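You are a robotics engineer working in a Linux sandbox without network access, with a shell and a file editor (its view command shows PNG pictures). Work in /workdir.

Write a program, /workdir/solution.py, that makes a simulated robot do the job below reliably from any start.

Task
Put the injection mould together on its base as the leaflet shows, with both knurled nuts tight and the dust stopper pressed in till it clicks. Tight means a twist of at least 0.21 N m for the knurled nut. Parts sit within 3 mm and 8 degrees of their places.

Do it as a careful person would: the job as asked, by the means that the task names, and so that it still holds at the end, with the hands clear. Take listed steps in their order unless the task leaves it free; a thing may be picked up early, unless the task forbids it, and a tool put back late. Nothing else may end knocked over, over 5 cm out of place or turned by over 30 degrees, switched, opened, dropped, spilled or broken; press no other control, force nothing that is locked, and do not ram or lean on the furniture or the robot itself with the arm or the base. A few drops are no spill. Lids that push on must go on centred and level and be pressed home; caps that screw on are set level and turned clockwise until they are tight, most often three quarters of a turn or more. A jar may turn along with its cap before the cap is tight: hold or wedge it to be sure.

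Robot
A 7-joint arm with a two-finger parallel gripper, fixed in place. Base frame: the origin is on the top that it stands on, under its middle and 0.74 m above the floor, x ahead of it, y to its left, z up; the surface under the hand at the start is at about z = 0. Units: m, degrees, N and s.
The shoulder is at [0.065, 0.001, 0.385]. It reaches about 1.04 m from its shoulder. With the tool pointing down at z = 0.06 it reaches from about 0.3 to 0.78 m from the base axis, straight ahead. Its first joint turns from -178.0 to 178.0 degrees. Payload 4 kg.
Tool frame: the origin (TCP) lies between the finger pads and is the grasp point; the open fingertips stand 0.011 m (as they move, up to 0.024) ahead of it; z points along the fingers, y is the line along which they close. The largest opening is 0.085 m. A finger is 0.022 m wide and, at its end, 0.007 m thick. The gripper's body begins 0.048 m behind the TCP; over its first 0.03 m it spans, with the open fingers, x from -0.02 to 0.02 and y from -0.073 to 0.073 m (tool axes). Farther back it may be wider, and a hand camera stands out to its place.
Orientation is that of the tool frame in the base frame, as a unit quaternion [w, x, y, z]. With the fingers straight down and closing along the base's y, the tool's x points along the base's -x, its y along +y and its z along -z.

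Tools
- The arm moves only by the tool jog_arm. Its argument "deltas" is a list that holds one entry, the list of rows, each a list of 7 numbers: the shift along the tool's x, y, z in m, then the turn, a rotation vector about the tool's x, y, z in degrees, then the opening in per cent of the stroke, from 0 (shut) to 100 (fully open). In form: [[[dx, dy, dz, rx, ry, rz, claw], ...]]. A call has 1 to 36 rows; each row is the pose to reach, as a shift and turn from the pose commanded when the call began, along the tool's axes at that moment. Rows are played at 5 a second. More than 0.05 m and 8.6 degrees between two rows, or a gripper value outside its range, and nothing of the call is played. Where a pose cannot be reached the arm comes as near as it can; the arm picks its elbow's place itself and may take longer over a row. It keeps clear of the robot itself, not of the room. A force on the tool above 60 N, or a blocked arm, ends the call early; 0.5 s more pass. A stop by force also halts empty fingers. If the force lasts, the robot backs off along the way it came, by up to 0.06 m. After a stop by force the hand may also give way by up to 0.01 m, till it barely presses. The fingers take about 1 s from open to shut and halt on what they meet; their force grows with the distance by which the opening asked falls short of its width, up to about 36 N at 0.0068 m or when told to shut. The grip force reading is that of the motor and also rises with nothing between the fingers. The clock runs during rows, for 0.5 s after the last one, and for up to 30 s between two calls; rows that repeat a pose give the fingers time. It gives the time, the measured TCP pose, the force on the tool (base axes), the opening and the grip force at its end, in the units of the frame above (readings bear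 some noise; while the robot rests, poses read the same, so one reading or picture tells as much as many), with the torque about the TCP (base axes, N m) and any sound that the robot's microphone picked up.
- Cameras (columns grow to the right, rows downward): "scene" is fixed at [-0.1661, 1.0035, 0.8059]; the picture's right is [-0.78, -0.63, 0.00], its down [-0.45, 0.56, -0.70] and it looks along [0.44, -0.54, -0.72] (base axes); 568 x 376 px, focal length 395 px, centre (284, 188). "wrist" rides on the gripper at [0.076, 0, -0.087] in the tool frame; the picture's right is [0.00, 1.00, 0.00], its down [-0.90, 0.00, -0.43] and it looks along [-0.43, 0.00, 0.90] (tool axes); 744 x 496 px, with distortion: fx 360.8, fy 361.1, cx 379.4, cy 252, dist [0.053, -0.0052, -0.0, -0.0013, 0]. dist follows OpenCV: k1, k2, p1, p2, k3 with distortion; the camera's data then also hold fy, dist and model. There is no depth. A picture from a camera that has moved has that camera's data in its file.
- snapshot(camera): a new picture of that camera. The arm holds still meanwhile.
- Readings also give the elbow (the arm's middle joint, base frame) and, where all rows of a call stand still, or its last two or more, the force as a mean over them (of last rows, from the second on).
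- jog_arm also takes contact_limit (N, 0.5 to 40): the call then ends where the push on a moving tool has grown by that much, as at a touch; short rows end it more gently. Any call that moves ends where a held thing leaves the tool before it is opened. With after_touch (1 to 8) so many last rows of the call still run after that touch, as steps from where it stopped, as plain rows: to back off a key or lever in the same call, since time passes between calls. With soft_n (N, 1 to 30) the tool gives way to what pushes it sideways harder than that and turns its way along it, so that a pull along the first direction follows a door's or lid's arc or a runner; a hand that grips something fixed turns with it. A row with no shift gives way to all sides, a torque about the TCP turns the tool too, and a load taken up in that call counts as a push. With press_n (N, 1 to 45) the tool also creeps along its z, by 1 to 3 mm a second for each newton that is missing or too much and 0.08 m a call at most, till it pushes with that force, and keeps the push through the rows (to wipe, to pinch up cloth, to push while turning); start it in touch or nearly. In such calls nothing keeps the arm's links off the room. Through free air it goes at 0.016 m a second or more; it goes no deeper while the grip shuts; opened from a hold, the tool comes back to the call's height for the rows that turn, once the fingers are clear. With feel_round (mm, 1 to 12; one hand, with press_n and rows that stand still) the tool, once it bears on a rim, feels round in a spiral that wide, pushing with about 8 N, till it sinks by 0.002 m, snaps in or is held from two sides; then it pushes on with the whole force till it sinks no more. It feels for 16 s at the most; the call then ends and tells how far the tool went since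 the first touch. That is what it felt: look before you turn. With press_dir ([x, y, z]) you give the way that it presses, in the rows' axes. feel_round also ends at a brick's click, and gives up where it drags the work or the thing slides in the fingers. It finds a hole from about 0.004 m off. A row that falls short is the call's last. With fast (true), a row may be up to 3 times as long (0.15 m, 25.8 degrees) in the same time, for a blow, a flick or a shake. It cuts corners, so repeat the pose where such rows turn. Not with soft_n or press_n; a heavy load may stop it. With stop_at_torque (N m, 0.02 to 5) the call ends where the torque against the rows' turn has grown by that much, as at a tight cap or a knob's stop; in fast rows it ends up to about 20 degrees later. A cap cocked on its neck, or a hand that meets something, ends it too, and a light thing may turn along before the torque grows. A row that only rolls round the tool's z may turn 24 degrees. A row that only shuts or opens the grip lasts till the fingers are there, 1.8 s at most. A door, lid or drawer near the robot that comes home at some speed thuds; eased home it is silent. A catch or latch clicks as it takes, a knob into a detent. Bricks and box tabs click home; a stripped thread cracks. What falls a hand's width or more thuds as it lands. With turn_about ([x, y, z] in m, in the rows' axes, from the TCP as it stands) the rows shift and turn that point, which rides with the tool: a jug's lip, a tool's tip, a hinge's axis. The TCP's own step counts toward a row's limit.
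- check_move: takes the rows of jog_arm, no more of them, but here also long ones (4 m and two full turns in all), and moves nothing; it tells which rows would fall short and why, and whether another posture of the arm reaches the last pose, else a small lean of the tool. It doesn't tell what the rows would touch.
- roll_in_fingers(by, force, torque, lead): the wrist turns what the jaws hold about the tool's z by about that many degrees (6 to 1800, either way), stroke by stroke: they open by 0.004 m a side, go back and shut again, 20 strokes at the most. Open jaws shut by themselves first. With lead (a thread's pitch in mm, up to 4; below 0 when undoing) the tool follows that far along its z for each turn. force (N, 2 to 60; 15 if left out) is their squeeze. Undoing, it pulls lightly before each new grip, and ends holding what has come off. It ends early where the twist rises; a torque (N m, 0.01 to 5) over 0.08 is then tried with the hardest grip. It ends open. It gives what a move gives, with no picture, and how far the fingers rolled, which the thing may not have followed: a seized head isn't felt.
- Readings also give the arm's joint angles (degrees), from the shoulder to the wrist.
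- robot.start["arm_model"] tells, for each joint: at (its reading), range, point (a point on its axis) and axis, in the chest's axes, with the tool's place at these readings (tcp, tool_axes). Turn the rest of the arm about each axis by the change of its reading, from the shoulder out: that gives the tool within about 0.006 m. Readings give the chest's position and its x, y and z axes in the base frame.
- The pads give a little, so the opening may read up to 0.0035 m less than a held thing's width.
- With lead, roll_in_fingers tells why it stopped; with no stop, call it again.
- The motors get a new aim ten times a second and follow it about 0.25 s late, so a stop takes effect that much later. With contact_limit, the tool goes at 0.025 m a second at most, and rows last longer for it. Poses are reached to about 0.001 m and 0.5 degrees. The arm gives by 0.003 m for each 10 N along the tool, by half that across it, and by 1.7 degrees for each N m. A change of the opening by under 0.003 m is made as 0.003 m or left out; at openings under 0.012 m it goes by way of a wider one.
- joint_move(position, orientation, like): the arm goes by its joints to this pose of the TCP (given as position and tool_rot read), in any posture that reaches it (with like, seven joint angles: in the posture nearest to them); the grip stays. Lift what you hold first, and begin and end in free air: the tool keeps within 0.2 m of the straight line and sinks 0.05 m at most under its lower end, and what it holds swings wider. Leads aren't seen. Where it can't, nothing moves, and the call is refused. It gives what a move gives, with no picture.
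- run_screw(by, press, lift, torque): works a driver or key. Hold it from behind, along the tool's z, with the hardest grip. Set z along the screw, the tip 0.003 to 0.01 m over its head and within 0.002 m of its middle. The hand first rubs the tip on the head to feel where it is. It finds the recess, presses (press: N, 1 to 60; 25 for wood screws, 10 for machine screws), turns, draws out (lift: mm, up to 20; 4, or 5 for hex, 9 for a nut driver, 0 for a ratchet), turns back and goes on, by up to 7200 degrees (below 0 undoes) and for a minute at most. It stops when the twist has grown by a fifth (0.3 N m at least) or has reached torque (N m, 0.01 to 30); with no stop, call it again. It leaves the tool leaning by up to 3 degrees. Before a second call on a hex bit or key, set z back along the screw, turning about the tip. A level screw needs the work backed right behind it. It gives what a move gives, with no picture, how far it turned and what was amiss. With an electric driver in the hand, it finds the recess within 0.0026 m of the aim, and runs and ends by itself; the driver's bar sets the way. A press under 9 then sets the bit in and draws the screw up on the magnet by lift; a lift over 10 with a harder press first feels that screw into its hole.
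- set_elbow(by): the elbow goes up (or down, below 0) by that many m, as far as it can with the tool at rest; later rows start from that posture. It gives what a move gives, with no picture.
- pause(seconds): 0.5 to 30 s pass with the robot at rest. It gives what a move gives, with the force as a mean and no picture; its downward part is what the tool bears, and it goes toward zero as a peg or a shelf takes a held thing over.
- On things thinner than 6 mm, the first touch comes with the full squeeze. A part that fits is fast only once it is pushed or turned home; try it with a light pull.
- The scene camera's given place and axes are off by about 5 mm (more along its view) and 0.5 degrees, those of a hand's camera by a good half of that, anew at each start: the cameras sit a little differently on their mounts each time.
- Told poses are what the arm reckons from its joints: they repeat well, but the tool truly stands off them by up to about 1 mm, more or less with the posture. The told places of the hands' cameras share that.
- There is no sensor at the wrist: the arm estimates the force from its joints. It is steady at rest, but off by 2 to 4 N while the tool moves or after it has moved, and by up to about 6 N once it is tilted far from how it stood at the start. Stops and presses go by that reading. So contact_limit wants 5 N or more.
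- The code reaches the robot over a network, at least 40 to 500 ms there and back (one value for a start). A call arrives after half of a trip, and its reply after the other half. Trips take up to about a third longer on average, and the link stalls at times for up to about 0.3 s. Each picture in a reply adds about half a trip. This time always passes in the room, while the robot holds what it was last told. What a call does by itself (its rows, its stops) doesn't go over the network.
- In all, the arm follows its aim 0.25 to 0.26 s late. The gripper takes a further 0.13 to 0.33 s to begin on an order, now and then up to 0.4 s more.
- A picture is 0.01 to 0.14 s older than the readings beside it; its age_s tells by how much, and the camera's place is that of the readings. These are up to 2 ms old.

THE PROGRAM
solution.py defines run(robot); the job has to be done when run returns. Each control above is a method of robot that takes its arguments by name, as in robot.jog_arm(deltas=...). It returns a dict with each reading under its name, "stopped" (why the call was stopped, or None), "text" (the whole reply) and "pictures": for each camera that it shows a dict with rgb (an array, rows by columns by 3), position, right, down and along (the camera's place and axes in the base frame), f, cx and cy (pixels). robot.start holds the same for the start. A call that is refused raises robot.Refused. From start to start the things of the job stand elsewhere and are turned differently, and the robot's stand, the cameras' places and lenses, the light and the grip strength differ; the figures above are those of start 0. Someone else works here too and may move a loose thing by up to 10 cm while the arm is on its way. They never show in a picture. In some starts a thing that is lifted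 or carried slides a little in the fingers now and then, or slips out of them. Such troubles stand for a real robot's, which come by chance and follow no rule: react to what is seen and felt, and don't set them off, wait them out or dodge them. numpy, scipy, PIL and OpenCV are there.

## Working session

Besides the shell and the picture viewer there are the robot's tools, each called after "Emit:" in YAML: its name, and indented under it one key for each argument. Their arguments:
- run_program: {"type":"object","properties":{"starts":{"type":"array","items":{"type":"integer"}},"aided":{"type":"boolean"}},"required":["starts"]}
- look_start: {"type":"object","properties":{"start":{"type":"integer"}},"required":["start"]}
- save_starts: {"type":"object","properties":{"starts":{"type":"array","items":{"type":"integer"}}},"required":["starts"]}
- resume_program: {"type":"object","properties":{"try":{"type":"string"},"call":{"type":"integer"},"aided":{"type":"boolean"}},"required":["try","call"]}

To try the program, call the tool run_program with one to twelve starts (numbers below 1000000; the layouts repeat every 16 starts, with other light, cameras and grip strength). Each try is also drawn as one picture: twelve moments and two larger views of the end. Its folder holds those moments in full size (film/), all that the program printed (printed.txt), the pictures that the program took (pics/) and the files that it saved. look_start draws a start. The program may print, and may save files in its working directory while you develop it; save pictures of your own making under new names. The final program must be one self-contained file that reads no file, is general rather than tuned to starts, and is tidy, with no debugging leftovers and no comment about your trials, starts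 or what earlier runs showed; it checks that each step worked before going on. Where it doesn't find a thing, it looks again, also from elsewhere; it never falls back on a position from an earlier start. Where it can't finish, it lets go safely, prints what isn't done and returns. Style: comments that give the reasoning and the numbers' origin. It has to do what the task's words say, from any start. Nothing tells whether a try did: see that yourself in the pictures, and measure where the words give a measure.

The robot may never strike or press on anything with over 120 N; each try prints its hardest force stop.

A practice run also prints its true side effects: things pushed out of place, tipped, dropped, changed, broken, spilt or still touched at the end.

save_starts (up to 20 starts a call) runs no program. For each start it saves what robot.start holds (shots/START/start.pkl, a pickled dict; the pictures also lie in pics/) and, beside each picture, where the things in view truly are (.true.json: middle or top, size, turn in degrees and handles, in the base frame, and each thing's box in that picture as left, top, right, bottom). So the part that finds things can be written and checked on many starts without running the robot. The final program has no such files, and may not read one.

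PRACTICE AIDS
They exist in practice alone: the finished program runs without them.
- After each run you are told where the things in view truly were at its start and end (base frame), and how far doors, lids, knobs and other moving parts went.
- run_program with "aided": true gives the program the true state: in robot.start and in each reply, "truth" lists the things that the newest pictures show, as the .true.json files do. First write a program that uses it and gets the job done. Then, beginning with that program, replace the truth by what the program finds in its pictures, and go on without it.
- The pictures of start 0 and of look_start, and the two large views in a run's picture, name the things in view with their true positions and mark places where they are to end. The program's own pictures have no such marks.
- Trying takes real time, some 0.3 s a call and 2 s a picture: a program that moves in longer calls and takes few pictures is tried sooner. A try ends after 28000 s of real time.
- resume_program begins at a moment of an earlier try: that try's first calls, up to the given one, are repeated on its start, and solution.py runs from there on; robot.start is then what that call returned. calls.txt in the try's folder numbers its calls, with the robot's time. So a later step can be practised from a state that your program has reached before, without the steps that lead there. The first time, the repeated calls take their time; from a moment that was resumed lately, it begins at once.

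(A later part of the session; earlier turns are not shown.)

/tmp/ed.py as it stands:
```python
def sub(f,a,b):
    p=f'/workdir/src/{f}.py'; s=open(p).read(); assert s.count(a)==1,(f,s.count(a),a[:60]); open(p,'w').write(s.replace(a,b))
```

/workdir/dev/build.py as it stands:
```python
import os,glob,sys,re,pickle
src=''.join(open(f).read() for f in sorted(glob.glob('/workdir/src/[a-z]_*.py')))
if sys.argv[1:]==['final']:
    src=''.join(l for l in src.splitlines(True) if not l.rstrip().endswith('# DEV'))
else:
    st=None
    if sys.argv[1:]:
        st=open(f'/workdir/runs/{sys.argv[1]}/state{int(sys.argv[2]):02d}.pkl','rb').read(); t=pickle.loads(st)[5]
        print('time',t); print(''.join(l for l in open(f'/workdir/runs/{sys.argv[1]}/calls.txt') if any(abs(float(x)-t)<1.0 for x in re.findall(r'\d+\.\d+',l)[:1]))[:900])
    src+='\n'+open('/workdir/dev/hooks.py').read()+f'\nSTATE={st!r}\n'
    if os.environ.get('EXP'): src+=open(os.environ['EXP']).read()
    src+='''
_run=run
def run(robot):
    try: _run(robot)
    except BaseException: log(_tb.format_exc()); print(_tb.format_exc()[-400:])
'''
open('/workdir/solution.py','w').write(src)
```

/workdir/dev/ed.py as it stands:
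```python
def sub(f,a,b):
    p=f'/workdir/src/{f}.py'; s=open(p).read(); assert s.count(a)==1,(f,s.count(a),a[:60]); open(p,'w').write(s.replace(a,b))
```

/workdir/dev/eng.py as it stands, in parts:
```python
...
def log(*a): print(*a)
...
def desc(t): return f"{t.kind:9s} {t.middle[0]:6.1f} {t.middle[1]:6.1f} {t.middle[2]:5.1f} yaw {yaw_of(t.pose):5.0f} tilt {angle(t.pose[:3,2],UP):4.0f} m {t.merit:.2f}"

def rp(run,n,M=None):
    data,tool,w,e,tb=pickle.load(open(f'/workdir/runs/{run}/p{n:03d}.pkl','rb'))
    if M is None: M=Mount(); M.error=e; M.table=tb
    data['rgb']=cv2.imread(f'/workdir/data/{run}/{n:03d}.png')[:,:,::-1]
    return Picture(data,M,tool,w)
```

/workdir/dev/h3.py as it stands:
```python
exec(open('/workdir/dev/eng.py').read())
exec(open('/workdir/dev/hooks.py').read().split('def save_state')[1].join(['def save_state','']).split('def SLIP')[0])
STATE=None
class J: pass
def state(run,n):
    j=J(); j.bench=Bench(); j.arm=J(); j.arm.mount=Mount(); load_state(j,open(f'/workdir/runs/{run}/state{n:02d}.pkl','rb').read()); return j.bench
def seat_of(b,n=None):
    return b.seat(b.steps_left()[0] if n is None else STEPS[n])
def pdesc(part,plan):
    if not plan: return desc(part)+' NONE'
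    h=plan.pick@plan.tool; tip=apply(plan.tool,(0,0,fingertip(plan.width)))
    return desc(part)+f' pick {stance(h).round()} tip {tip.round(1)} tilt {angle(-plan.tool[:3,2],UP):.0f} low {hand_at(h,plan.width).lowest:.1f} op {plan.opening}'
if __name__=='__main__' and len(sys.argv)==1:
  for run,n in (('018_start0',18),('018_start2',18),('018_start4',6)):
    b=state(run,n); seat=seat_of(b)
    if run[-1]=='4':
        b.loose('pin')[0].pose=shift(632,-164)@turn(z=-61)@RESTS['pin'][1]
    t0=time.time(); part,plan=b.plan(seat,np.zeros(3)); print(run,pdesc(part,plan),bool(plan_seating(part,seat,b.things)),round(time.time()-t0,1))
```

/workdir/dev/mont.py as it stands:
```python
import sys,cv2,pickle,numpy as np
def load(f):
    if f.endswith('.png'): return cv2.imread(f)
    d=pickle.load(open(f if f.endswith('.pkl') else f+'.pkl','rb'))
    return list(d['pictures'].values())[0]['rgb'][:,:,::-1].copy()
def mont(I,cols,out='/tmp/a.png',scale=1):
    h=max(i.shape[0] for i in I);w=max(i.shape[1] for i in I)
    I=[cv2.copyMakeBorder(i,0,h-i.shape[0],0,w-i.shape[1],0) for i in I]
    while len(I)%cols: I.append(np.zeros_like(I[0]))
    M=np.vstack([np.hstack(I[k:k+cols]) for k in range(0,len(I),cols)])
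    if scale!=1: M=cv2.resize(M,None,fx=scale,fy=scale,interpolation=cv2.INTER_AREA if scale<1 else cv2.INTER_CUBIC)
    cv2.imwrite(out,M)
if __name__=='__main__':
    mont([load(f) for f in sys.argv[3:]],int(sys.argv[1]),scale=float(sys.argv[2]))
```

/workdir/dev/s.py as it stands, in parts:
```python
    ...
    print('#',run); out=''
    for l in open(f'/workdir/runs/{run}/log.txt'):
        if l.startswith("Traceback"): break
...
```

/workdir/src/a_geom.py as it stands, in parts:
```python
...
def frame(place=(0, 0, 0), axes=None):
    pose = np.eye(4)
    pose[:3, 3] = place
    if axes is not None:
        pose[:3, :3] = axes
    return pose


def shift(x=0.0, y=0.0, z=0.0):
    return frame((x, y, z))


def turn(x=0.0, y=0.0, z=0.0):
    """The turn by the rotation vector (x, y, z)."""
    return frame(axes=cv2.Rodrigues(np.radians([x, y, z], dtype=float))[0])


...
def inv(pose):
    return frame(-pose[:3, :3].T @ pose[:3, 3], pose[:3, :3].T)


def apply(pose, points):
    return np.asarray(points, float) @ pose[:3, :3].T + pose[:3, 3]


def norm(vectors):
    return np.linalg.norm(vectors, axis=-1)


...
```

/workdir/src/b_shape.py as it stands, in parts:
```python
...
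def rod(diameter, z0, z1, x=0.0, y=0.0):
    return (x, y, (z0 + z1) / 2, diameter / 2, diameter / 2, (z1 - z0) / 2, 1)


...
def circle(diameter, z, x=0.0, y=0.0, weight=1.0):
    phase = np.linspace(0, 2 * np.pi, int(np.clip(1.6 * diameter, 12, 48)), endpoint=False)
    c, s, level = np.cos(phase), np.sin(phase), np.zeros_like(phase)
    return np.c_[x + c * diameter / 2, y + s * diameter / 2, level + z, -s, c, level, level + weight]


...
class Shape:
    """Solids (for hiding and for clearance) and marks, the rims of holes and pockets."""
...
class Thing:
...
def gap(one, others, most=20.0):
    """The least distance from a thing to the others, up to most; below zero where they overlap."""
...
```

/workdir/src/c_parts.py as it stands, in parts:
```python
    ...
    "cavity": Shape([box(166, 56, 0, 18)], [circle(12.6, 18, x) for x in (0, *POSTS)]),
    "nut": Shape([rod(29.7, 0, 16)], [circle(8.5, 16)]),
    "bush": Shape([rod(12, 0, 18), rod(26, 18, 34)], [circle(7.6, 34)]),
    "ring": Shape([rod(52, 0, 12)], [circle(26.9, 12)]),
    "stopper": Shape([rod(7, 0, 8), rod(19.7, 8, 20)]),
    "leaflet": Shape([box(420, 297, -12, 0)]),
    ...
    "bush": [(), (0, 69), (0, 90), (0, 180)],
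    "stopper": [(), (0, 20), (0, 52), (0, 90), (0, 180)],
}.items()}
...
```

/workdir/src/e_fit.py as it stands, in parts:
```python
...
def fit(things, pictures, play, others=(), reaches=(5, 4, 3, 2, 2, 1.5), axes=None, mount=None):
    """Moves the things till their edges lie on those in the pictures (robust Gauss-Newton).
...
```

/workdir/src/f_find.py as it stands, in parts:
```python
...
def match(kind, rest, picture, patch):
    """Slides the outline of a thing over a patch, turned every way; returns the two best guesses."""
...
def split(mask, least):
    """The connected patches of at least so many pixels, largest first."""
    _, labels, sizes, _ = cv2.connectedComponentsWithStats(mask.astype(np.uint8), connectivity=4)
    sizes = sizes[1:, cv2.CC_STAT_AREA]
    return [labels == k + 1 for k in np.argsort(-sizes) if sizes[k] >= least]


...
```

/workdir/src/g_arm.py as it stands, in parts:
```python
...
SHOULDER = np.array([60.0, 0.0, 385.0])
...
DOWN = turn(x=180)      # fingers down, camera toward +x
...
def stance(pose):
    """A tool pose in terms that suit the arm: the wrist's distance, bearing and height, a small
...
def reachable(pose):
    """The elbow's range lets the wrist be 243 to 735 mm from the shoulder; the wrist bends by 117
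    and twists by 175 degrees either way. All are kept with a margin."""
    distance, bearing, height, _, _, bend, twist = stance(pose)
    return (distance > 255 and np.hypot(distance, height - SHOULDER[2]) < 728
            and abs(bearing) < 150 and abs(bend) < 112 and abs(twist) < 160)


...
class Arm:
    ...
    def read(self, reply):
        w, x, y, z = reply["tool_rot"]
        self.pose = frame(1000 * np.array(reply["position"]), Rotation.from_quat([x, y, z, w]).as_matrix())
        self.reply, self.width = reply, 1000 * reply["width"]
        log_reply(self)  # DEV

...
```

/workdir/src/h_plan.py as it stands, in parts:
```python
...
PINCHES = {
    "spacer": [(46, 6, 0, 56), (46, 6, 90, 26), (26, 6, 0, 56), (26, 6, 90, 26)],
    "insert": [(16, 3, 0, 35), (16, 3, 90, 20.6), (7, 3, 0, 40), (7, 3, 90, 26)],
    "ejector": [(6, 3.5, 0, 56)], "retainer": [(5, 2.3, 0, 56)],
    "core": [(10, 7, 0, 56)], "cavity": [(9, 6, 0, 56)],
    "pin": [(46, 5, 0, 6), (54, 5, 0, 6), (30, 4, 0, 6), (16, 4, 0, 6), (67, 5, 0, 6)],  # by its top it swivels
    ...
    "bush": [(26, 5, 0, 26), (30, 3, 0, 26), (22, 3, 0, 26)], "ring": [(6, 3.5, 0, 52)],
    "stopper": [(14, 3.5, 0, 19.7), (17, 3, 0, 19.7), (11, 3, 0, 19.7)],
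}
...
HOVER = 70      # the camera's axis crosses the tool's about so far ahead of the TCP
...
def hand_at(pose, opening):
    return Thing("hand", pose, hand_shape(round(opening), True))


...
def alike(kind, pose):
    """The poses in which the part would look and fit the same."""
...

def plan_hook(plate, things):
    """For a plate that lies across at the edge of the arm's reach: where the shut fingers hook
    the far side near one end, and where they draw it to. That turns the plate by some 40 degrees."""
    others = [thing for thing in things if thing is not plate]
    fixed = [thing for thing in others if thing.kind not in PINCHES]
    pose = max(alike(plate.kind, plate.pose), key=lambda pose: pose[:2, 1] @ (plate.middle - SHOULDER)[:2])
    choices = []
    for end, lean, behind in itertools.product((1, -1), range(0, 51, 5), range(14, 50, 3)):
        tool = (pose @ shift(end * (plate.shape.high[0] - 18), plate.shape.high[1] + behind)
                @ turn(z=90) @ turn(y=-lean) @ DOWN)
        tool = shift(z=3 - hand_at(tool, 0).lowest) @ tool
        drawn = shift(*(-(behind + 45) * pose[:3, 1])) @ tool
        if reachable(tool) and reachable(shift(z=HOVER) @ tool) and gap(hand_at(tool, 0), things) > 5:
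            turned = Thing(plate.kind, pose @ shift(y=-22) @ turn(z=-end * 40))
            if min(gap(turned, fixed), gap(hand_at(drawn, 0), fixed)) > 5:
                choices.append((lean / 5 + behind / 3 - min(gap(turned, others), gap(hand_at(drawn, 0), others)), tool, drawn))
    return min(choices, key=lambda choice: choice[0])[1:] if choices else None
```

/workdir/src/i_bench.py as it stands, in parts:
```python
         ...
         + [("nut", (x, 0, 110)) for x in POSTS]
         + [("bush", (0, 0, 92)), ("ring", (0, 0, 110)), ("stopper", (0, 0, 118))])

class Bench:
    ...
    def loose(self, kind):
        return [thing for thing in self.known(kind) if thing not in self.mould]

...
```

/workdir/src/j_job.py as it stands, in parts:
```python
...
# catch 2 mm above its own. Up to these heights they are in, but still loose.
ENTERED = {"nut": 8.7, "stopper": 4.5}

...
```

View /tmp/a.png

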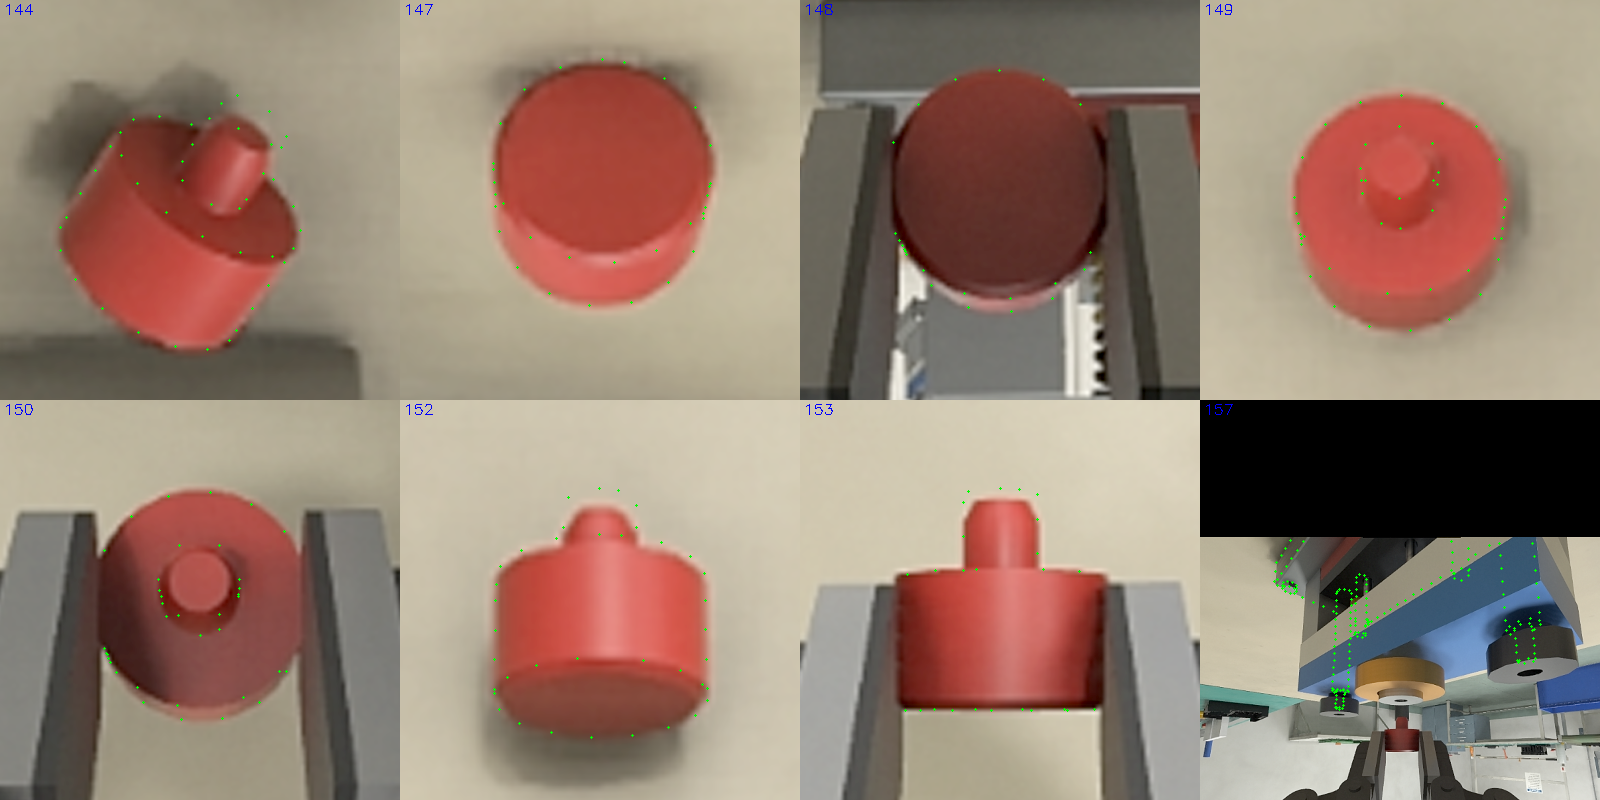

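```bash
cd /workdir && python - <<'EOF'
exec(open('/workdir/dev/ed.py').read())
sub('c_parts','"stopper": Shape([rod(7, 0, 8), rod(19.7, 8, 20)]),','"stopper": Shape([rod(5.2, 0, 1.5), rod(7, 1.5, 7), rod(19.8, 7, 18), rod(18, 18, 19)]),')
sub('c_parts','"stopper": [(), (0, 20), (0, 52), (0, 90), (0, 180)],','"stopper": [(), (0, 20), (0, 44), (0, 90), (0, 180)],')
sub('h_plan','"stopper": [(14, 3.5, 0, 19.7), (17, 3, 0, 19.7), (11, 3, 0, 19.7)],','"stopper": [(13, 3.5, 0, 19.8), (16, 3, 0, 19.8), (10, 3, 0, 19.8)],')
sub('i_bench','("stopper", (0, 0, 118))','("stopper", (0, 0, 119))')
sub('j_job','ENTERED = {"nut": 8.7, "stopper": 4.5}','ENTERED = {"nut": 8.7, "stopper": 3.2}')
EOF
cat > dev/z2.py <<'EOF'
exec(open('/workdir/dev/eng.py').read())
import re
R={}
for run in sys.argv[2:]:
    L=open(f'/workdir/runs/{run}/log.txt').read().split('\n'); fresh=False
    for i,l in enumerate(L):
        if l.startswith('   grasp'): fresh=True
        if fresh and re.match(r'   held \d',l):
            fresh=False; w=re.sub(r'[\[\]]',' ',l).split(); mv=np.array(w[6:9],float); rot=np.array(w[9:12],float); v=int(L[i+1].split()[-1])
            k,T,O,e=pickle.load(open(f'/workdir/runs/{run}/v{v:03d}.pkl','rb')); kind,pose=T[0][:2]
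            if kind not in sys.argv[1].split(','): continue
            p=rp(run,k); g=inv(p.tool)@pose; b=turn(*-rot)@g; b[:3,3]=g[:3,3]-mv
            if kind=='stopper' and T[0][2][0][2]>3: b=b@shift(z=1)
            t=Thing(kind,p.tool@b); ray=t.middle-p.eye; ray/=norm(ray); Q=[]
            for s in (-6,-4,-2,0,2,4,6):
                t=Thing(kind,shift(*ray*s)@p.tool@b); Q.append(fit([t],[p],(1.5,.5,.4,.3,1.5,.5),[Thing(*o) for o in O if o[0]!='stand'],axes=p.tool[:3,:3])[0])
            R.setdefault(kind,[]).append(Q)
            if kind=='stopper': print(run,v,np.round(Q,2),mv)
for k in R: print(k,len(R[k]),np.mean(R[k],0).round(2),'peaks',[-6+2*int(np.argmax(q)) for q in R[k]])
EOF
python dev/z2.py stopper,nut,bush,insert,spring,ring,pin,spacer 022_start8 021_start0 021_start2 019_start4 017_start1 017_start6 019_start0
```

```text
022_start8 135 [0.31 0.36 0.37 0.38 0.36 0.38 0.38] [ 0.05 -0.06  0.01]
022_start8 138 [0.59 0.63 0.64 0.65 0.67 0.6  0.53] [-2.15  0.01  4.31]
022_start8 145 [0.51 0.58 0.63 0.67 0.66 0.64 0.62] [-2.21  0.25  2.85]
022_start8 152 [0.59 0.58 0.62 0.61 0.52 0.45 0.53] [-1.7  -0.19  1.81]
021_start0 145 [0.51 0.61 0.66 0.64 0.55 0.48 0.43] [-0.24  1.01 -0.8 ]
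021_start0 148 [0.56 0.57 0.68 0.71 0.6  0.54 0.51] [0.94 0.62 0.09]
021_start0 150 [0.66 0.72 0.78 0.79 0.73 0.64 0.49] [-0.37  0.32 -0.02]
021_start0 153 [0.72 0.76 0.79 0.8  0.75 0.72 0.73] [-0.63  0.18 -0.14]
019_start4 135 [0.53 0.59 0.65 0.65 0.6  0.51 0.47] [-2.19 -0.71  1.62]
019_start4 137 [0.56 0.63 0.63 0.64 0.61 0.53 0.53] [-1.92 -0.17  3.62]
019_start4 140 [0.53 0.63 0.7  0.7  0.62 0.5  0.46] [-0.67 -0.25 -0.02]
017_start1 155 [0.47 0.51 0.63 0.72 0.75 0.67 0.52] [ 0.1  -0.1   0.05]
017_start6 147 [0.47 0.56 0.64 0.72 0.72 0.66 0.54] [-0.11 -0.06  0.03]
019_start0 147 [0.3  0.29 0.28 0.28 0.26 0.25 0.26] [7.96 0.33 4.11]
019_start0 154 [0.37 0.38 0.39 0.35 0.34 0.37 0.37] [-8.69  0.05  1.42]
spacer 20 [0.52 0.6  0.65 0.79 0.72 0.63 0.59] peaks [2, 0, 2, 0, -2, 0, 0, 0, 0, 0, 0, 0, 0, 0, 2, 0, 0, 0, 2, 0]
pin 35 [0.57 0.61 0.65 0.67 0.67 0.65 0.62] peaks [-2, 2, 0, 0, 2, 0, 0, 0, 0, 2, 4, 2, 2, 0, 0, 0, 0, 0, 0, 4, 2, -2, 2, 2, 2, 2, 0, 2, 2, 2, 2, 4, -2, 2, -2]
spring 14 [0.5  0.61 0.72 0.77 0.74 0.65 0.54] peaks [0, 0, 0, 4, 0, 2, 0, 0, 0, 0, 0, 0, 4, 0]
insert 13 [0.54 0.58 0.66 0.72 0.65 0.55 0.53] peaks [0, 0, 0, 0, 0, 0, 0, 2, 4, 0, 0, 0, 0]
nut 17 [0.38 0.48 0.56 0.63 0.65 0.61 0.5 ] peaks [2, 0, 2, 4, 0, 0, 2, 2, 4, 2, 4, 2, 2, 2, 0, 0, 2]
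bush 6 [0.37 0.54 0.66 0.73 0.69 0.55 0.37] peaks [0, 0, 0, 0, 0, 0]
ring 6 [0.36 0.44 0.6  0.74 0.62 0.43 0.32] peaks [0, 0, 0, 0, 0, 0]
stopper 15 [0.51 0.56 0.61 0.62 0.58 0.53 0.49] peaks [0, 2, 0, -2, -2, 0, 0, 0, -2, 0, -2, 2, 2, -6, -2]
```

```bash
cd /workdir && cat > /tmp/t.py <<'EOF'
import sys
src=open('/workdir/dev/z2.py').read()
pre,post=src.split('import re\n')
for name,code in (("nut","Shape([rod(29.2,0,16)],[circle(8.5,16)])"),("nut","Shape([rod(29.6,0.5,15.4)],[circle(8.5,16)])"),("nut","Shape([rod(28,0,1),rod(29.7,1,15),rod(28,15,16)],[circle(8.5,16)])"),("pin","Shape([rod(11.8,0,5),rod(5.7,5,73),rod(4.2,73,76)])")):
    sys.argv=['x',name,'022_start8','021_start0','019_start4','017_start1','017_start6']
    G={}; exec(pre+f'import re\nSHAPES["{name}"]={code}\nprint({code!r})\n'+post,G)
EOF
python /tmp/t.py
python - <<'EOF'
exec(open('/workdir/dev/ed.py').read())
s=open('/workdir/src/h_plan.py').read()
s=s[:s.index('def plan_hook')]+'''def plan_hook(plate, things):
    """For a plate that lies across at the edge of the arm's reach: where the shut fingers hook
    its far side, and where they draw it to. Hooked near one end, it also turns."""
    others = [thing for thing in things if thing is not plate]
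    fixed = [thing for thing in others if thing.kind not in PINCHES]
    pose = max(alike(plate.kind, plate.pose), key=lambda pose: pose[:2, 1] @ (plate.middle - SHOULDER)[:2])
    choices = []
    for end, draw, veer in itertools.product((0, 1, -1), (45, 80), (0, 25, -25)):
        way = apply(frame(axes=pose[:3, :3]) @ turn(z=veer), (0, -1, 0))
        moved = Thing(plate.kind, shift(*way * draw * (0.7 if end else 1)) @ pose @ turn(z=-end * draw * 0.45))
        if gap(moved, fixed) < min(gap(plate, fixed), 5) - 1:
            continue
        for lean, behind in itertools.product(range(0, 51, 5), range(14, 50, 3)):
            tool = (pose @ shift(end * (plate.shape.high[0] - 18), plate.shape.high[1] + behind)
                    @ turn(z=90) @ turn(y=-lean) @ DOWN)
            tool = shift(z=3 - hand_at(tool, 0).lowest) @ tool
            if reachable(tool) and reachable(shift(z=HOVER) @ tool) and (space := gap(hand_at(tool, 0), [plate])) > 5:
                drawn = shift(*(way * draw - space * pose[:3, 1])) @ tool
                if gap(hand_at(tool, 0), others) > 5 and gap(hand_at(drawn, 0), fixed) > 5:
                    # With the tool upright, the arm reaches 715 mm from the shoulder.
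                    beyond = max(norm((moved.middle - SHOULDER)[:2]) - 715, 0)
                    room = min(gap(moved, others), gap(hand_at(drawn, 0), others))
                    choices.append((beyond / 3 + abs(veer) / 8 + draw / 20 - room, tool, drawn))
                    break
    return min(choices, key=lambda choice: choice[0])[1:] if choices else None
'''
open('/workdir/src/h_plan.py','w').write(s)
EOF
cat > dev/q3.py <<'EOF'
import sys; sys.argv=['x','y']
exec(open('/workdir/dev/h3.py').read())
b=state('022_start2',2); e=b.loose('ejector')[0]
for x,y,yaw in ((849,207,91),(875,147,94),(844,140,112),(900,200,100),(814,210,74)):
    e.pose=shift(x,y)@turn(z=yaw); t0=time.time(); r=plan_hook(e,b.things)
    print(x,y,yaw,gap(e,[t for t in b.things if t.kind not in PINCHES]).__round__(1),r and (r[0][:3,3].round(),r[1][:3,3].round(),stance(r[0]).round()),round(time.time()-t0,1))
print([desc(t) for t in b.things if t.kind in('leaflet','cavity')])
EOF
python dev/q3.py
```

```text
Shape([rod(29.2,0,16)],[circle(8.5,16)])
nut 14 [0.44 0.54 0.62 0.65 0.61 0.5  0.42] peaks [0, -2, -2, -2, -2, -2, 0, -2, 2, 0, 2, 2, 2, 0]
Shape([rod(29.6,0.5,15.4)],[circle(8.5,16)])
nut 14 [0.45 0.49 0.54 0.6  0.61 0.54 0.43] peaks [0, 0, 0, 0, 0, 0, 0, 2, 2, 2, 2, 2, 2, 0]
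Shape([rod(28,0,1),rod(29.7,1,15),rod(28,15,16)],[circle(8.5,16)])
nut 14 [0.54 0.55 0.51 0.45 0.46 0.42 0.36] peaks [-4, -4, -6, 4, -4, -4, -6, -4, -4, -4, -4, -4, -4, -6]
Shape([rod(11.8,0,5),rod(5.7,5,73),rod(4.2,73,76)])
pin 20 [0.63 0.65 0.65 0.65 0.64 0.62 0.59] peaks [-2, -2, -2, -2, -2, -4, 0, 0, 2, 0, -4, -2, 2, 0, -2, -4, -2, -2, -4, 0]
849 207 91 20.0 (array([892., 171.,  30.]), array([802., 169.,  30.]), array([721.,  14., 310.,  -4.,   3.,  48., -11.])) 0.2
875 147 94 6.0 (array([917., 150.,  30.]), array([832., 178.,  30.]), array([716.,  11., 298.,  -4.,   1.,  40.,  -4.])) 0.1
844 140 112 -5.6 (array([883., 156.,  30.]), array([794., 156.,  30.]), array([710.,   9., 310.,   4.,  -4.,  43.,  12.])) 0.6
900 200 100 20.0 (array([941., 207.,  29.]), array([852., 192.,  29.]), array([707.,  14., 266.,  -3.,   0.,  25.,  -2.])) 0.3
814 210 74 20.0 (array([844., 163.,  30.]), array([792., 158.,  30.]), array([709.,  16., 321.,  -4.,  10.,  50., -34.])) 0.2
['cavity     683.7  209.4   9.0 yaw    47 tilt    0 m 0.87', 'leaflet    734.2 -111.5 130.5 yaw  -134 tilt   59 m 0.00']
```

```bash
cd /workdir && python - <<'EOF'
exec(open('/workdir/dev/ed.py').read())
sub('c_parts','rod(29.7, 0, 16)','rod(29.3, 0, 16)')
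EOF
python dev/build.py
```

```text
(no output)
```

Emit:
run_program:
  starts: [18,19,21,23,25,26]

```text
start 18: the program ran to its end; ended at 1634 s after 638 calls; force stops 0; side effects: none; picture: runs/023_start18/film.png
truly, at the start (base frame, m): ejector plate middle [0.849, 0.207, 0.006], turned 91.0 degrees; retainer plate middle [0.464, 0.301, 0.005], turned 127.0 degrees; core plate middle [0.541, 0.388, 0.01], turned 154.0 degrees; cavity plate middle [0.684, 0.209, 0.009], turned -133.0 degrees; ejector pin middle [0.408, -0.052, 0.048], turned -128.0 degrees; ejector pin middle [0.383, -0.083, 0.048], turned -128.0 degrees; ejector pin middle [0.358, -0.114, 0.048], turned -128.0 degrees; ejector pin middle [0.334, -0.146, 0.048], turned -128.0 degrees; spacer block middle [0.674, 0.416, 0.026], turned 137.0 degrees; return spring middle [0.59, 0.13, 0.015], turned -173.0 degrees; core insert middle [0.246, -0.024, 0.01], turned -44.0 degrees; spacer block middle [0.582, 0.022, 0.026], turned -109.0 degrees; return spring middle [0.54, -0.115, 0.015], turned 92.0 degrees; core insert middle [0.312, 0.017, 0.01], turned -62.0 degrees; sprue bush middle [0.48, -0.178, 0.017], turned 58.0 degrees; locating ring middle [0.405, -0.324, 0.006], turned -18.0 degrees
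truly, at the end (base frame, m): ejector plate middle [0.466, 0.134, 0.026], turned -135.0 degrees; retainer plate middle [0.466, 0.134, 0.037], turned -135.0 degrees; core plate middle [0.466, 0.133, 0.082], turned -135.0 degrees; cavity plate middle [0.466, 0.133, 0.101], turned -135.0 degrees; spacer block middle [0.516, 0.183, 0.046], turned 45.0 degrees; spacer block middle [0.417, 0.084, 0.046], turned -135.0 degrees; sprue bush middle [0.467, 0.133, 0.109], turned 103.0 degrees; locating ring middle [0.467, 0.134, 0.116], turned 69.0 degrees; knurled nut middle [0.515, 0.183, 0.118], turned -108.0 degrees; knurled nut middle [0.416, 0.084, 0.118], turned -41.0 degrees; dust stopper middle [0.467, 0.133, 0.129], turned 47.0 degrees; pin block middle [0.339, -0.138, 0.012], turned -128.0 degrees; leaflet middle [0.745, -0.122, 0.133], turned -134.0 degrees
Trying again: the ring slipped from the fingers.
Trying again: the ring is no longer there.
The mould is together, both nuts are tight and the stopper has clicked in.

start 19: the program ran to its end; ended at 1601 s after 598 calls; force stops 0; side effects: none; picture: runs/023_start19/film.png
truly, at the start (base frame, m): ejector plate middle [0.498, 0.112, 0.006], turned -15.0 degrees; retainer plate middle [0.583, -0.223, 0.005], turned 2.0 degrees; core plate middle [0.289, -0.112, 0.01], turned -85.0 degrees; cavity plate middle [0.263, 0.116, 0.009], turned -35.0 degrees; ejector pin middle [0.61, -0.027, 0.048], turned -50.0 degrees; ejector pin middle [0.636, -0.058, 0.048], turned -50.0 degrees; ejector pin middle [0.662, -0.088, 0.048], turned -50.0 degrees; ejector pin middle [0.688, -0.119, 0.048], turned -50.0 degrees; spacer block middle [0.295, 0.208, 0.026], turned 105.0 degrees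; return spring middle [0.494, -0.029, 0.015], turned 145.0 degrees; core insert middle [0.463, -0.3, 0.01], turned 8.0 degrees; spacer block middle [0.24, 0.014, 0.026], turned -33.0 degrees; return spring middle [0.791, -0.098, 0.015], turned -156.0 degrees; core insert middle [0.823, -0.253, 0.01], turned 166.0 degrees; sprue bush middle [0.694, -0.014, 0.017], turned 155.0 degrees; locating ring middle [0.549, -0.35, 0.006], turned 138.0 degrees
truly, at the end (base frame, m): ejector plate middle [0.433, -0.1, 0.026], turned -45.0 degrees; retainer plate middle [0.433, -0.1, 0.037], turned -45.0 degrees; core plate middle [0.432, -0.1, 0.082], turned -45.0 degrees; cavity plate middle [0.432, -0.099, 0.101], turned -45.0 degrees; spacer block middle [0.382, -0.05, 0.046], turned -45.0 degrees; spacer block middle [0.482, -0.149, 0.046], turned -45.0 degrees; sprue bush middle [0.433, -0.099, 0.109], turned 143.0 degrees; locating ring middle [0.433, -0.1, 0.116], turned 152.0 degrees; knurled nut middle [0.383, -0.05, 0.118], turned -13.0 degrees; knurled nut middle [0.482, -0.149, 0.118], turned -32.0 degrees; dust stopper middle [0.433, -0.099, 0.129], turned 20.0 degrees; pin block middle [0.681, -0.111, 0.012], turned -50.0 degrees; leaflet middle [0.703, 0.172, 0.133], turned -45.0 degrees
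The mould is together, both nuts are tight and the stopper has clicked in.

start 21: the program ran to its end; ended at 1712 s after 619 calls; force stops 0; side effects: none; picture: runs/023_start21/film.png
truly, at the start (base frame, m): ejector plate middle [0.466, 0.188, 0.006], turned 114.0 degrees; retainer plate middle [0.594, 0.011, 0.005], turned -54.0 degrees; core plate middle [0.302, -0.088, 0.01], turned -5.0 degrees; cavity plate middle [0.423, 0.016, 0.009], turned -19.0 degrees; ejector pin middle [0.689, -0.106, 0.048], turned -45.0 degrees; ejector pin middle [0.717, -0.134, 0.048], turned -45.0 degrees; ejector pin middle [0.745, -0.162, 0.048], turned -45.0 degrees; ejector pin middle [0.774, -0.191, 0.048], turned -45.0 degrees; spacer block middle [0.338, 0.291, 0.026], turned -25.0 degrees; return spring middle [0.496, -0.418, 0.015], turned -170.0 degrees; core insert middle [0.864, -0.326, 0.01], turned -126.0 degrees; spacer block middle [0.262, 0.155, 0.026], turned 13.0 degrees; return spring middle [0.681, -0.379, 0.015], turned -30.0 degrees; core insert middle [0.768, -0.351, 0.01], turned -76.0 degrees; sprue bush middle [0.653, -0.165, 0.017], turned -17.0 degrees; locating ring middle [0.549, -0.319, 0.006], turned 126.0 degrees
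truly, at the end (base frame, m): ejector plate middle [0.503, -0.17, 0.026], turned -45.0 degrees; retainer plate middle [0.503, -0.17, 0.037], turned -45.0 degrees; core plate middle [0.503, -0.17, 0.082], turned -45.0 degrees; cavity plate middle [0.503, -0.17, 0.101], turned -45.0 degrees; spacer block middle [0.454, -0.121, 0.046], turned -45.0 degrees; spacer block middle [0.552, -0.22, 0.046], turned -45.0 degrees; sprue bush middle [0.503, -0.17, 0.109], turned -14.0 degrees; locating ring middle [0.504, -0.17, 0.116], turned 117.0 degrees; knurled nut middle [0.453, -0.121, 0.118], turned -76.0 degrees; knurled nut middle [0.552, -0.22, 0.118], turned 174.0 degrees; dust stopper middle [0.503, -0.17, 0.129], turned -94.0 degrees; pin block middle [0.767, -0.184, 0.012], turned -45.0 degrees; leaflet middle [0.774, 0.108, 0.133], turned -45.0 degrees
Trying again: the core slipped from the fingers.
Trying again: the insert slipped from the fingers.
The mould is together, both nuts are tight and the stopper has clicked in.

start 23: the program ran to its end; ended at 1596 s after 615 calls; force stops 0; side effects: none; picture: runs/023_start23/film.png
truly, at the start (base frame, m): ejector plate middle [0.238, 0.339, 0.006], turned -66.0 degrees; retainer plate middle [0.428, 0.367, 0.005], turned -86.0 degrees; core plate middle [0.392, 0.026, 0.01], turned 155.0 degrees; cavity plate middle [0.238, 0.176, 0.009], turned -27.0 degrees; ejector pin middle [0.591, 0.306, 0.048], turned -3.0 degrees; ejector pin middle [0.631, 0.304, 0.048], turned -3.0 degrees; ejector pin middle [0.671, 0.302, 0.048], turned -3.0 degrees; ejector pin middle [0.711, 0.3, 0.048], turned -3.0 degrees; spacer block middle [0.136, 0.313, 0.026], turned 47.0 degrees; return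 spring middle [0.573, 0.412, 0.015], turned 112.0 degrees; core insert middle [0.883, 0.326, 0.01], turned -25.0 degrees; spacer block middle [0.021, 0.261, 0.026], turned 126.0 degrees; return spring middle [0.446, 0.265, 0.015], turned 142.0 degrees; core insert middle [0.529, 0.035, 0.01], turned 109.0 degrees; sprue bush middle [0.637, 0.413, 0.017], turned 67.0 degrees; locating ring middle [0.932, 0.139, 0.006], turned -8.0 degrees
truly, at the end (base frame, m): ejector plate middle [0.476, 0.185, 0.026], turned 180.0 degrees; retainer plate middle [0.476, 0.185, 0.037], turned 180.0 degrees; core plate middle [0.476, 0.184, 0.082], turned 180.0 degrees; cavity plate middle [0.476, 0.185, 0.101], turned 0.0 degrees; spacer block middle [0.406, 0.185, 0.046], turned 0.0 degrees; spacer block middle [0.546, 0.184, 0.046], turned 0.0 degrees; sprue bush middle [0.476, 0.185, 0.109], turned 67.0 degrees; locating ring middle [0.476, 0.185, 0.116], turned -22.0 degrees; knurled nut middle [0.406, 0.185, 0.118], turned 14.0 degrees; knurled nut middle [0.546, 0.185, 0.118], turned 95.0 degrees; dust stopper middle [0.476, 0.185, 0.129], turned -99.0 degrees; pin block middle [0.701, 0.301, 0.012], turned -2.0 degrees; leaflet middle [0.476, 0.569, 0.133], turned 0.0 degrees
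Trying again: the ejector slipped from the fingers.
The mould is together, both nuts are tight and the stopper has clicked in.

start 25: the program ran to its end; ended at 1394 s after 583 calls; force stops 0; side effects: none; picture: runs/023_start25/film.png
truly, at the start (base frame, m): ejector plate middle [0.057, 0.524, 0.006], turned -141.0 degrees; retainer plate middle [0.325, 0.377, 0.005], turned 16.0 degrees; core plate middle [0.234, 0.055, 0.01], turned -75.0 degrees; cavity plate middle [0.16, 0.293, 0.009], turned -30.0 degrees; ejector pin middle [0.484, 0.382, 0.048], turned 0.0 degrees; ejector pin middle [0.524, 0.382, 0.048], turned 0.0 degrees; ejector pin middle [0.564, 0.382, 0.048], turned 0.0 degrees; ejector pin middle [0.604, 0.382, 0.048], turned 0.0 degrees; spacer block middle [0.065, 0.405, 0.026], turned -77.0 degrees; return spring middle [0.7, 0.217, 0.015], turned -100.0 degrees; core insert middle [0.625, 0.29, 0.01], turned 93.0 degrees; spacer block middle [0.157, 0.395, 0.026], turned -90.0 degrees; return spring middle [0.753, 0.356, 0.015], turned 85.0 degrees; core insert middle [0.501, 0.145, 0.01], turned -102.0 degrees; sprue bush middle [0.533, 0.45, 0.017], turned 53.0 degrees; locating ring middle [0.526, 0.058, 0.006], turned 26.0 degrees
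truly, at the end (base frame, m): ejector plate middle [0.376, 0.235, 0.026], turned 0.0 degrees; retainer plate middle [0.376, 0.235, 0.037], turned 0.0 degrees; core plate middle [0.376, 0.234, 0.082], turned 180.0 degrees; cavity plate middle [0.376, 0.235, 0.101], turned 180.0 degrees; spacer block middle [0.446, 0.235, 0.046], turned -180.0 degrees; spacer block middle [0.306, 0.235, 0.046], turned -180.0 degrees; sprue bush middle [0.376, 0.235, 0.109], turned 60.0 degrees; locating ring middle [0.376, 0.235, 0.116], turned 50.0 degrees; knurled nut middle [0.306, 0.235, 0.118], turned -151.0 degrees; knurled nut middle [0.446, 0.235, 0.118], turned 87.0 degrees; dust stopper middle [0.376, 0.235, 0.129], turned 120.0 degrees; pin block middle [0.594, 0.382, 0.012], turned 0.0 degrees; leaflet middle [0.359, 0.596, 0.133], turned 1.0 degrees
The mould is together, both nuts are tight and the stopper has clicked in.

start 26: the program ran to its end; ended at 880 s after 430 calls; force stops 0; side effects: none; picture: runs/023_start26/film.png
truly, at the start (base frame, m): ejector plate middle [0.157, 0.368, 0.006], turned 24.0 degrees; retainer plate middle [0.334, 0.337, 0.005], turned -126.0 degrees; core plate middle [0.165, 0.093, 0.01], turned 88.0 degrees; cavity plate middle [0.174, 0.237, 0.009], turned -2.0 degrees; ejector pin middle [0.468, 0.304, 0.048], turned 2.0 degrees; ejector pin middle [0.508, 0.305, 0.048], turned 2.0 degrees; ejector pin middle [0.548, 0.306, 0.048], turned 2.0 degrees; ejector pin middle [0.588, 0.307, 0.048], turned 2.0 degrees; spacer block middle [0.316, 0.045, 0.026], turned -17.0 degrees; return spring middle [0.713, 0.365, 0.015], turned -126.0 degrees; core insert middle [0.455, 0.043, 0.01], turned 89.0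 degrees; spacer block middle [0.024, 0.264, 0.026], turned -36.0 degrees; return spring middle [0.434, 0.09, 0.015], turned -66.0 degrees; core insert middle [0.63, 0.149, 0.01], turned 62.0 degrees; sprue bush middle [0.833, 0.338, 0.017], turned -177.0 degrees; locating ring middle [0.765, 0.106, 0.006], turned -60.0 degrees
truly, at the end (base frame, m): ejector plate middle [0.426, 0.185, 0.026], turned 0.0 degrees; retainer plate middle [0.426, 0.185, 0.037], turned 180.0 degrees; core plate middle [0.165, 0.093, 0.01], turned 88.0 degrees; cavity plate middle [0.174, 0.237, 0.009], turned -2.0 degrees; ejector pin middle [0.406, 0.174, 0.064], turned -32.0 degrees; ejector pin middle [0.406, 0.196, 0.064], turned 30.0 degrees; ejector pin middle [0.446, 0.174, 0.064], turned 0.0 degrees; ejector pin middle [0.446, 0.196, 0.064], turned 46.0 degrees; spacer block middle [0.356, 0.185, 0.046], turned 0.0 degrees; return spring middle [0.47, 0.185, 0.057], turned 22.0 degrees; core insert middle [0.455, 0.043, 0.01], turned 89.0 degrees; spacer block middle [0.496, 0.185, 0.046], turned -180.0 degrees; return spring middle [0.382, 0.185, 0.057], turned -80.0 degrees; core insert middle [0.63, 0.149, 0.01], turned 62.0 degrees; sprue bush middle [0.833, 0.338, 0.017], turned -177.0 degrees; locating ring middle [0.765, 0.106, 0.006], turned -60.0 degrees
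Trying again: the retainer is no longer there.
Trying again: there is no way to take hold of the core.
Trying again: there is no way to take hold of the core.
Trying again: there is no way to take hold of the core.
Trying again: there is no way to take hold of the core.
Trying again: there is no way to take hold of the core.
Trying again: there is no way to take hold of the core.
Trying again: there is no way to take hold of the core.
Trying again: there is no way to take hold of the core.
Trying again: there is no way to take hold of the core.
Trying again: there is no way to take hold of the core.
Stopped: the core could not be put in. Not done: core, insert, insert, cavity, nut, nut, bush, ring, stopper.
```

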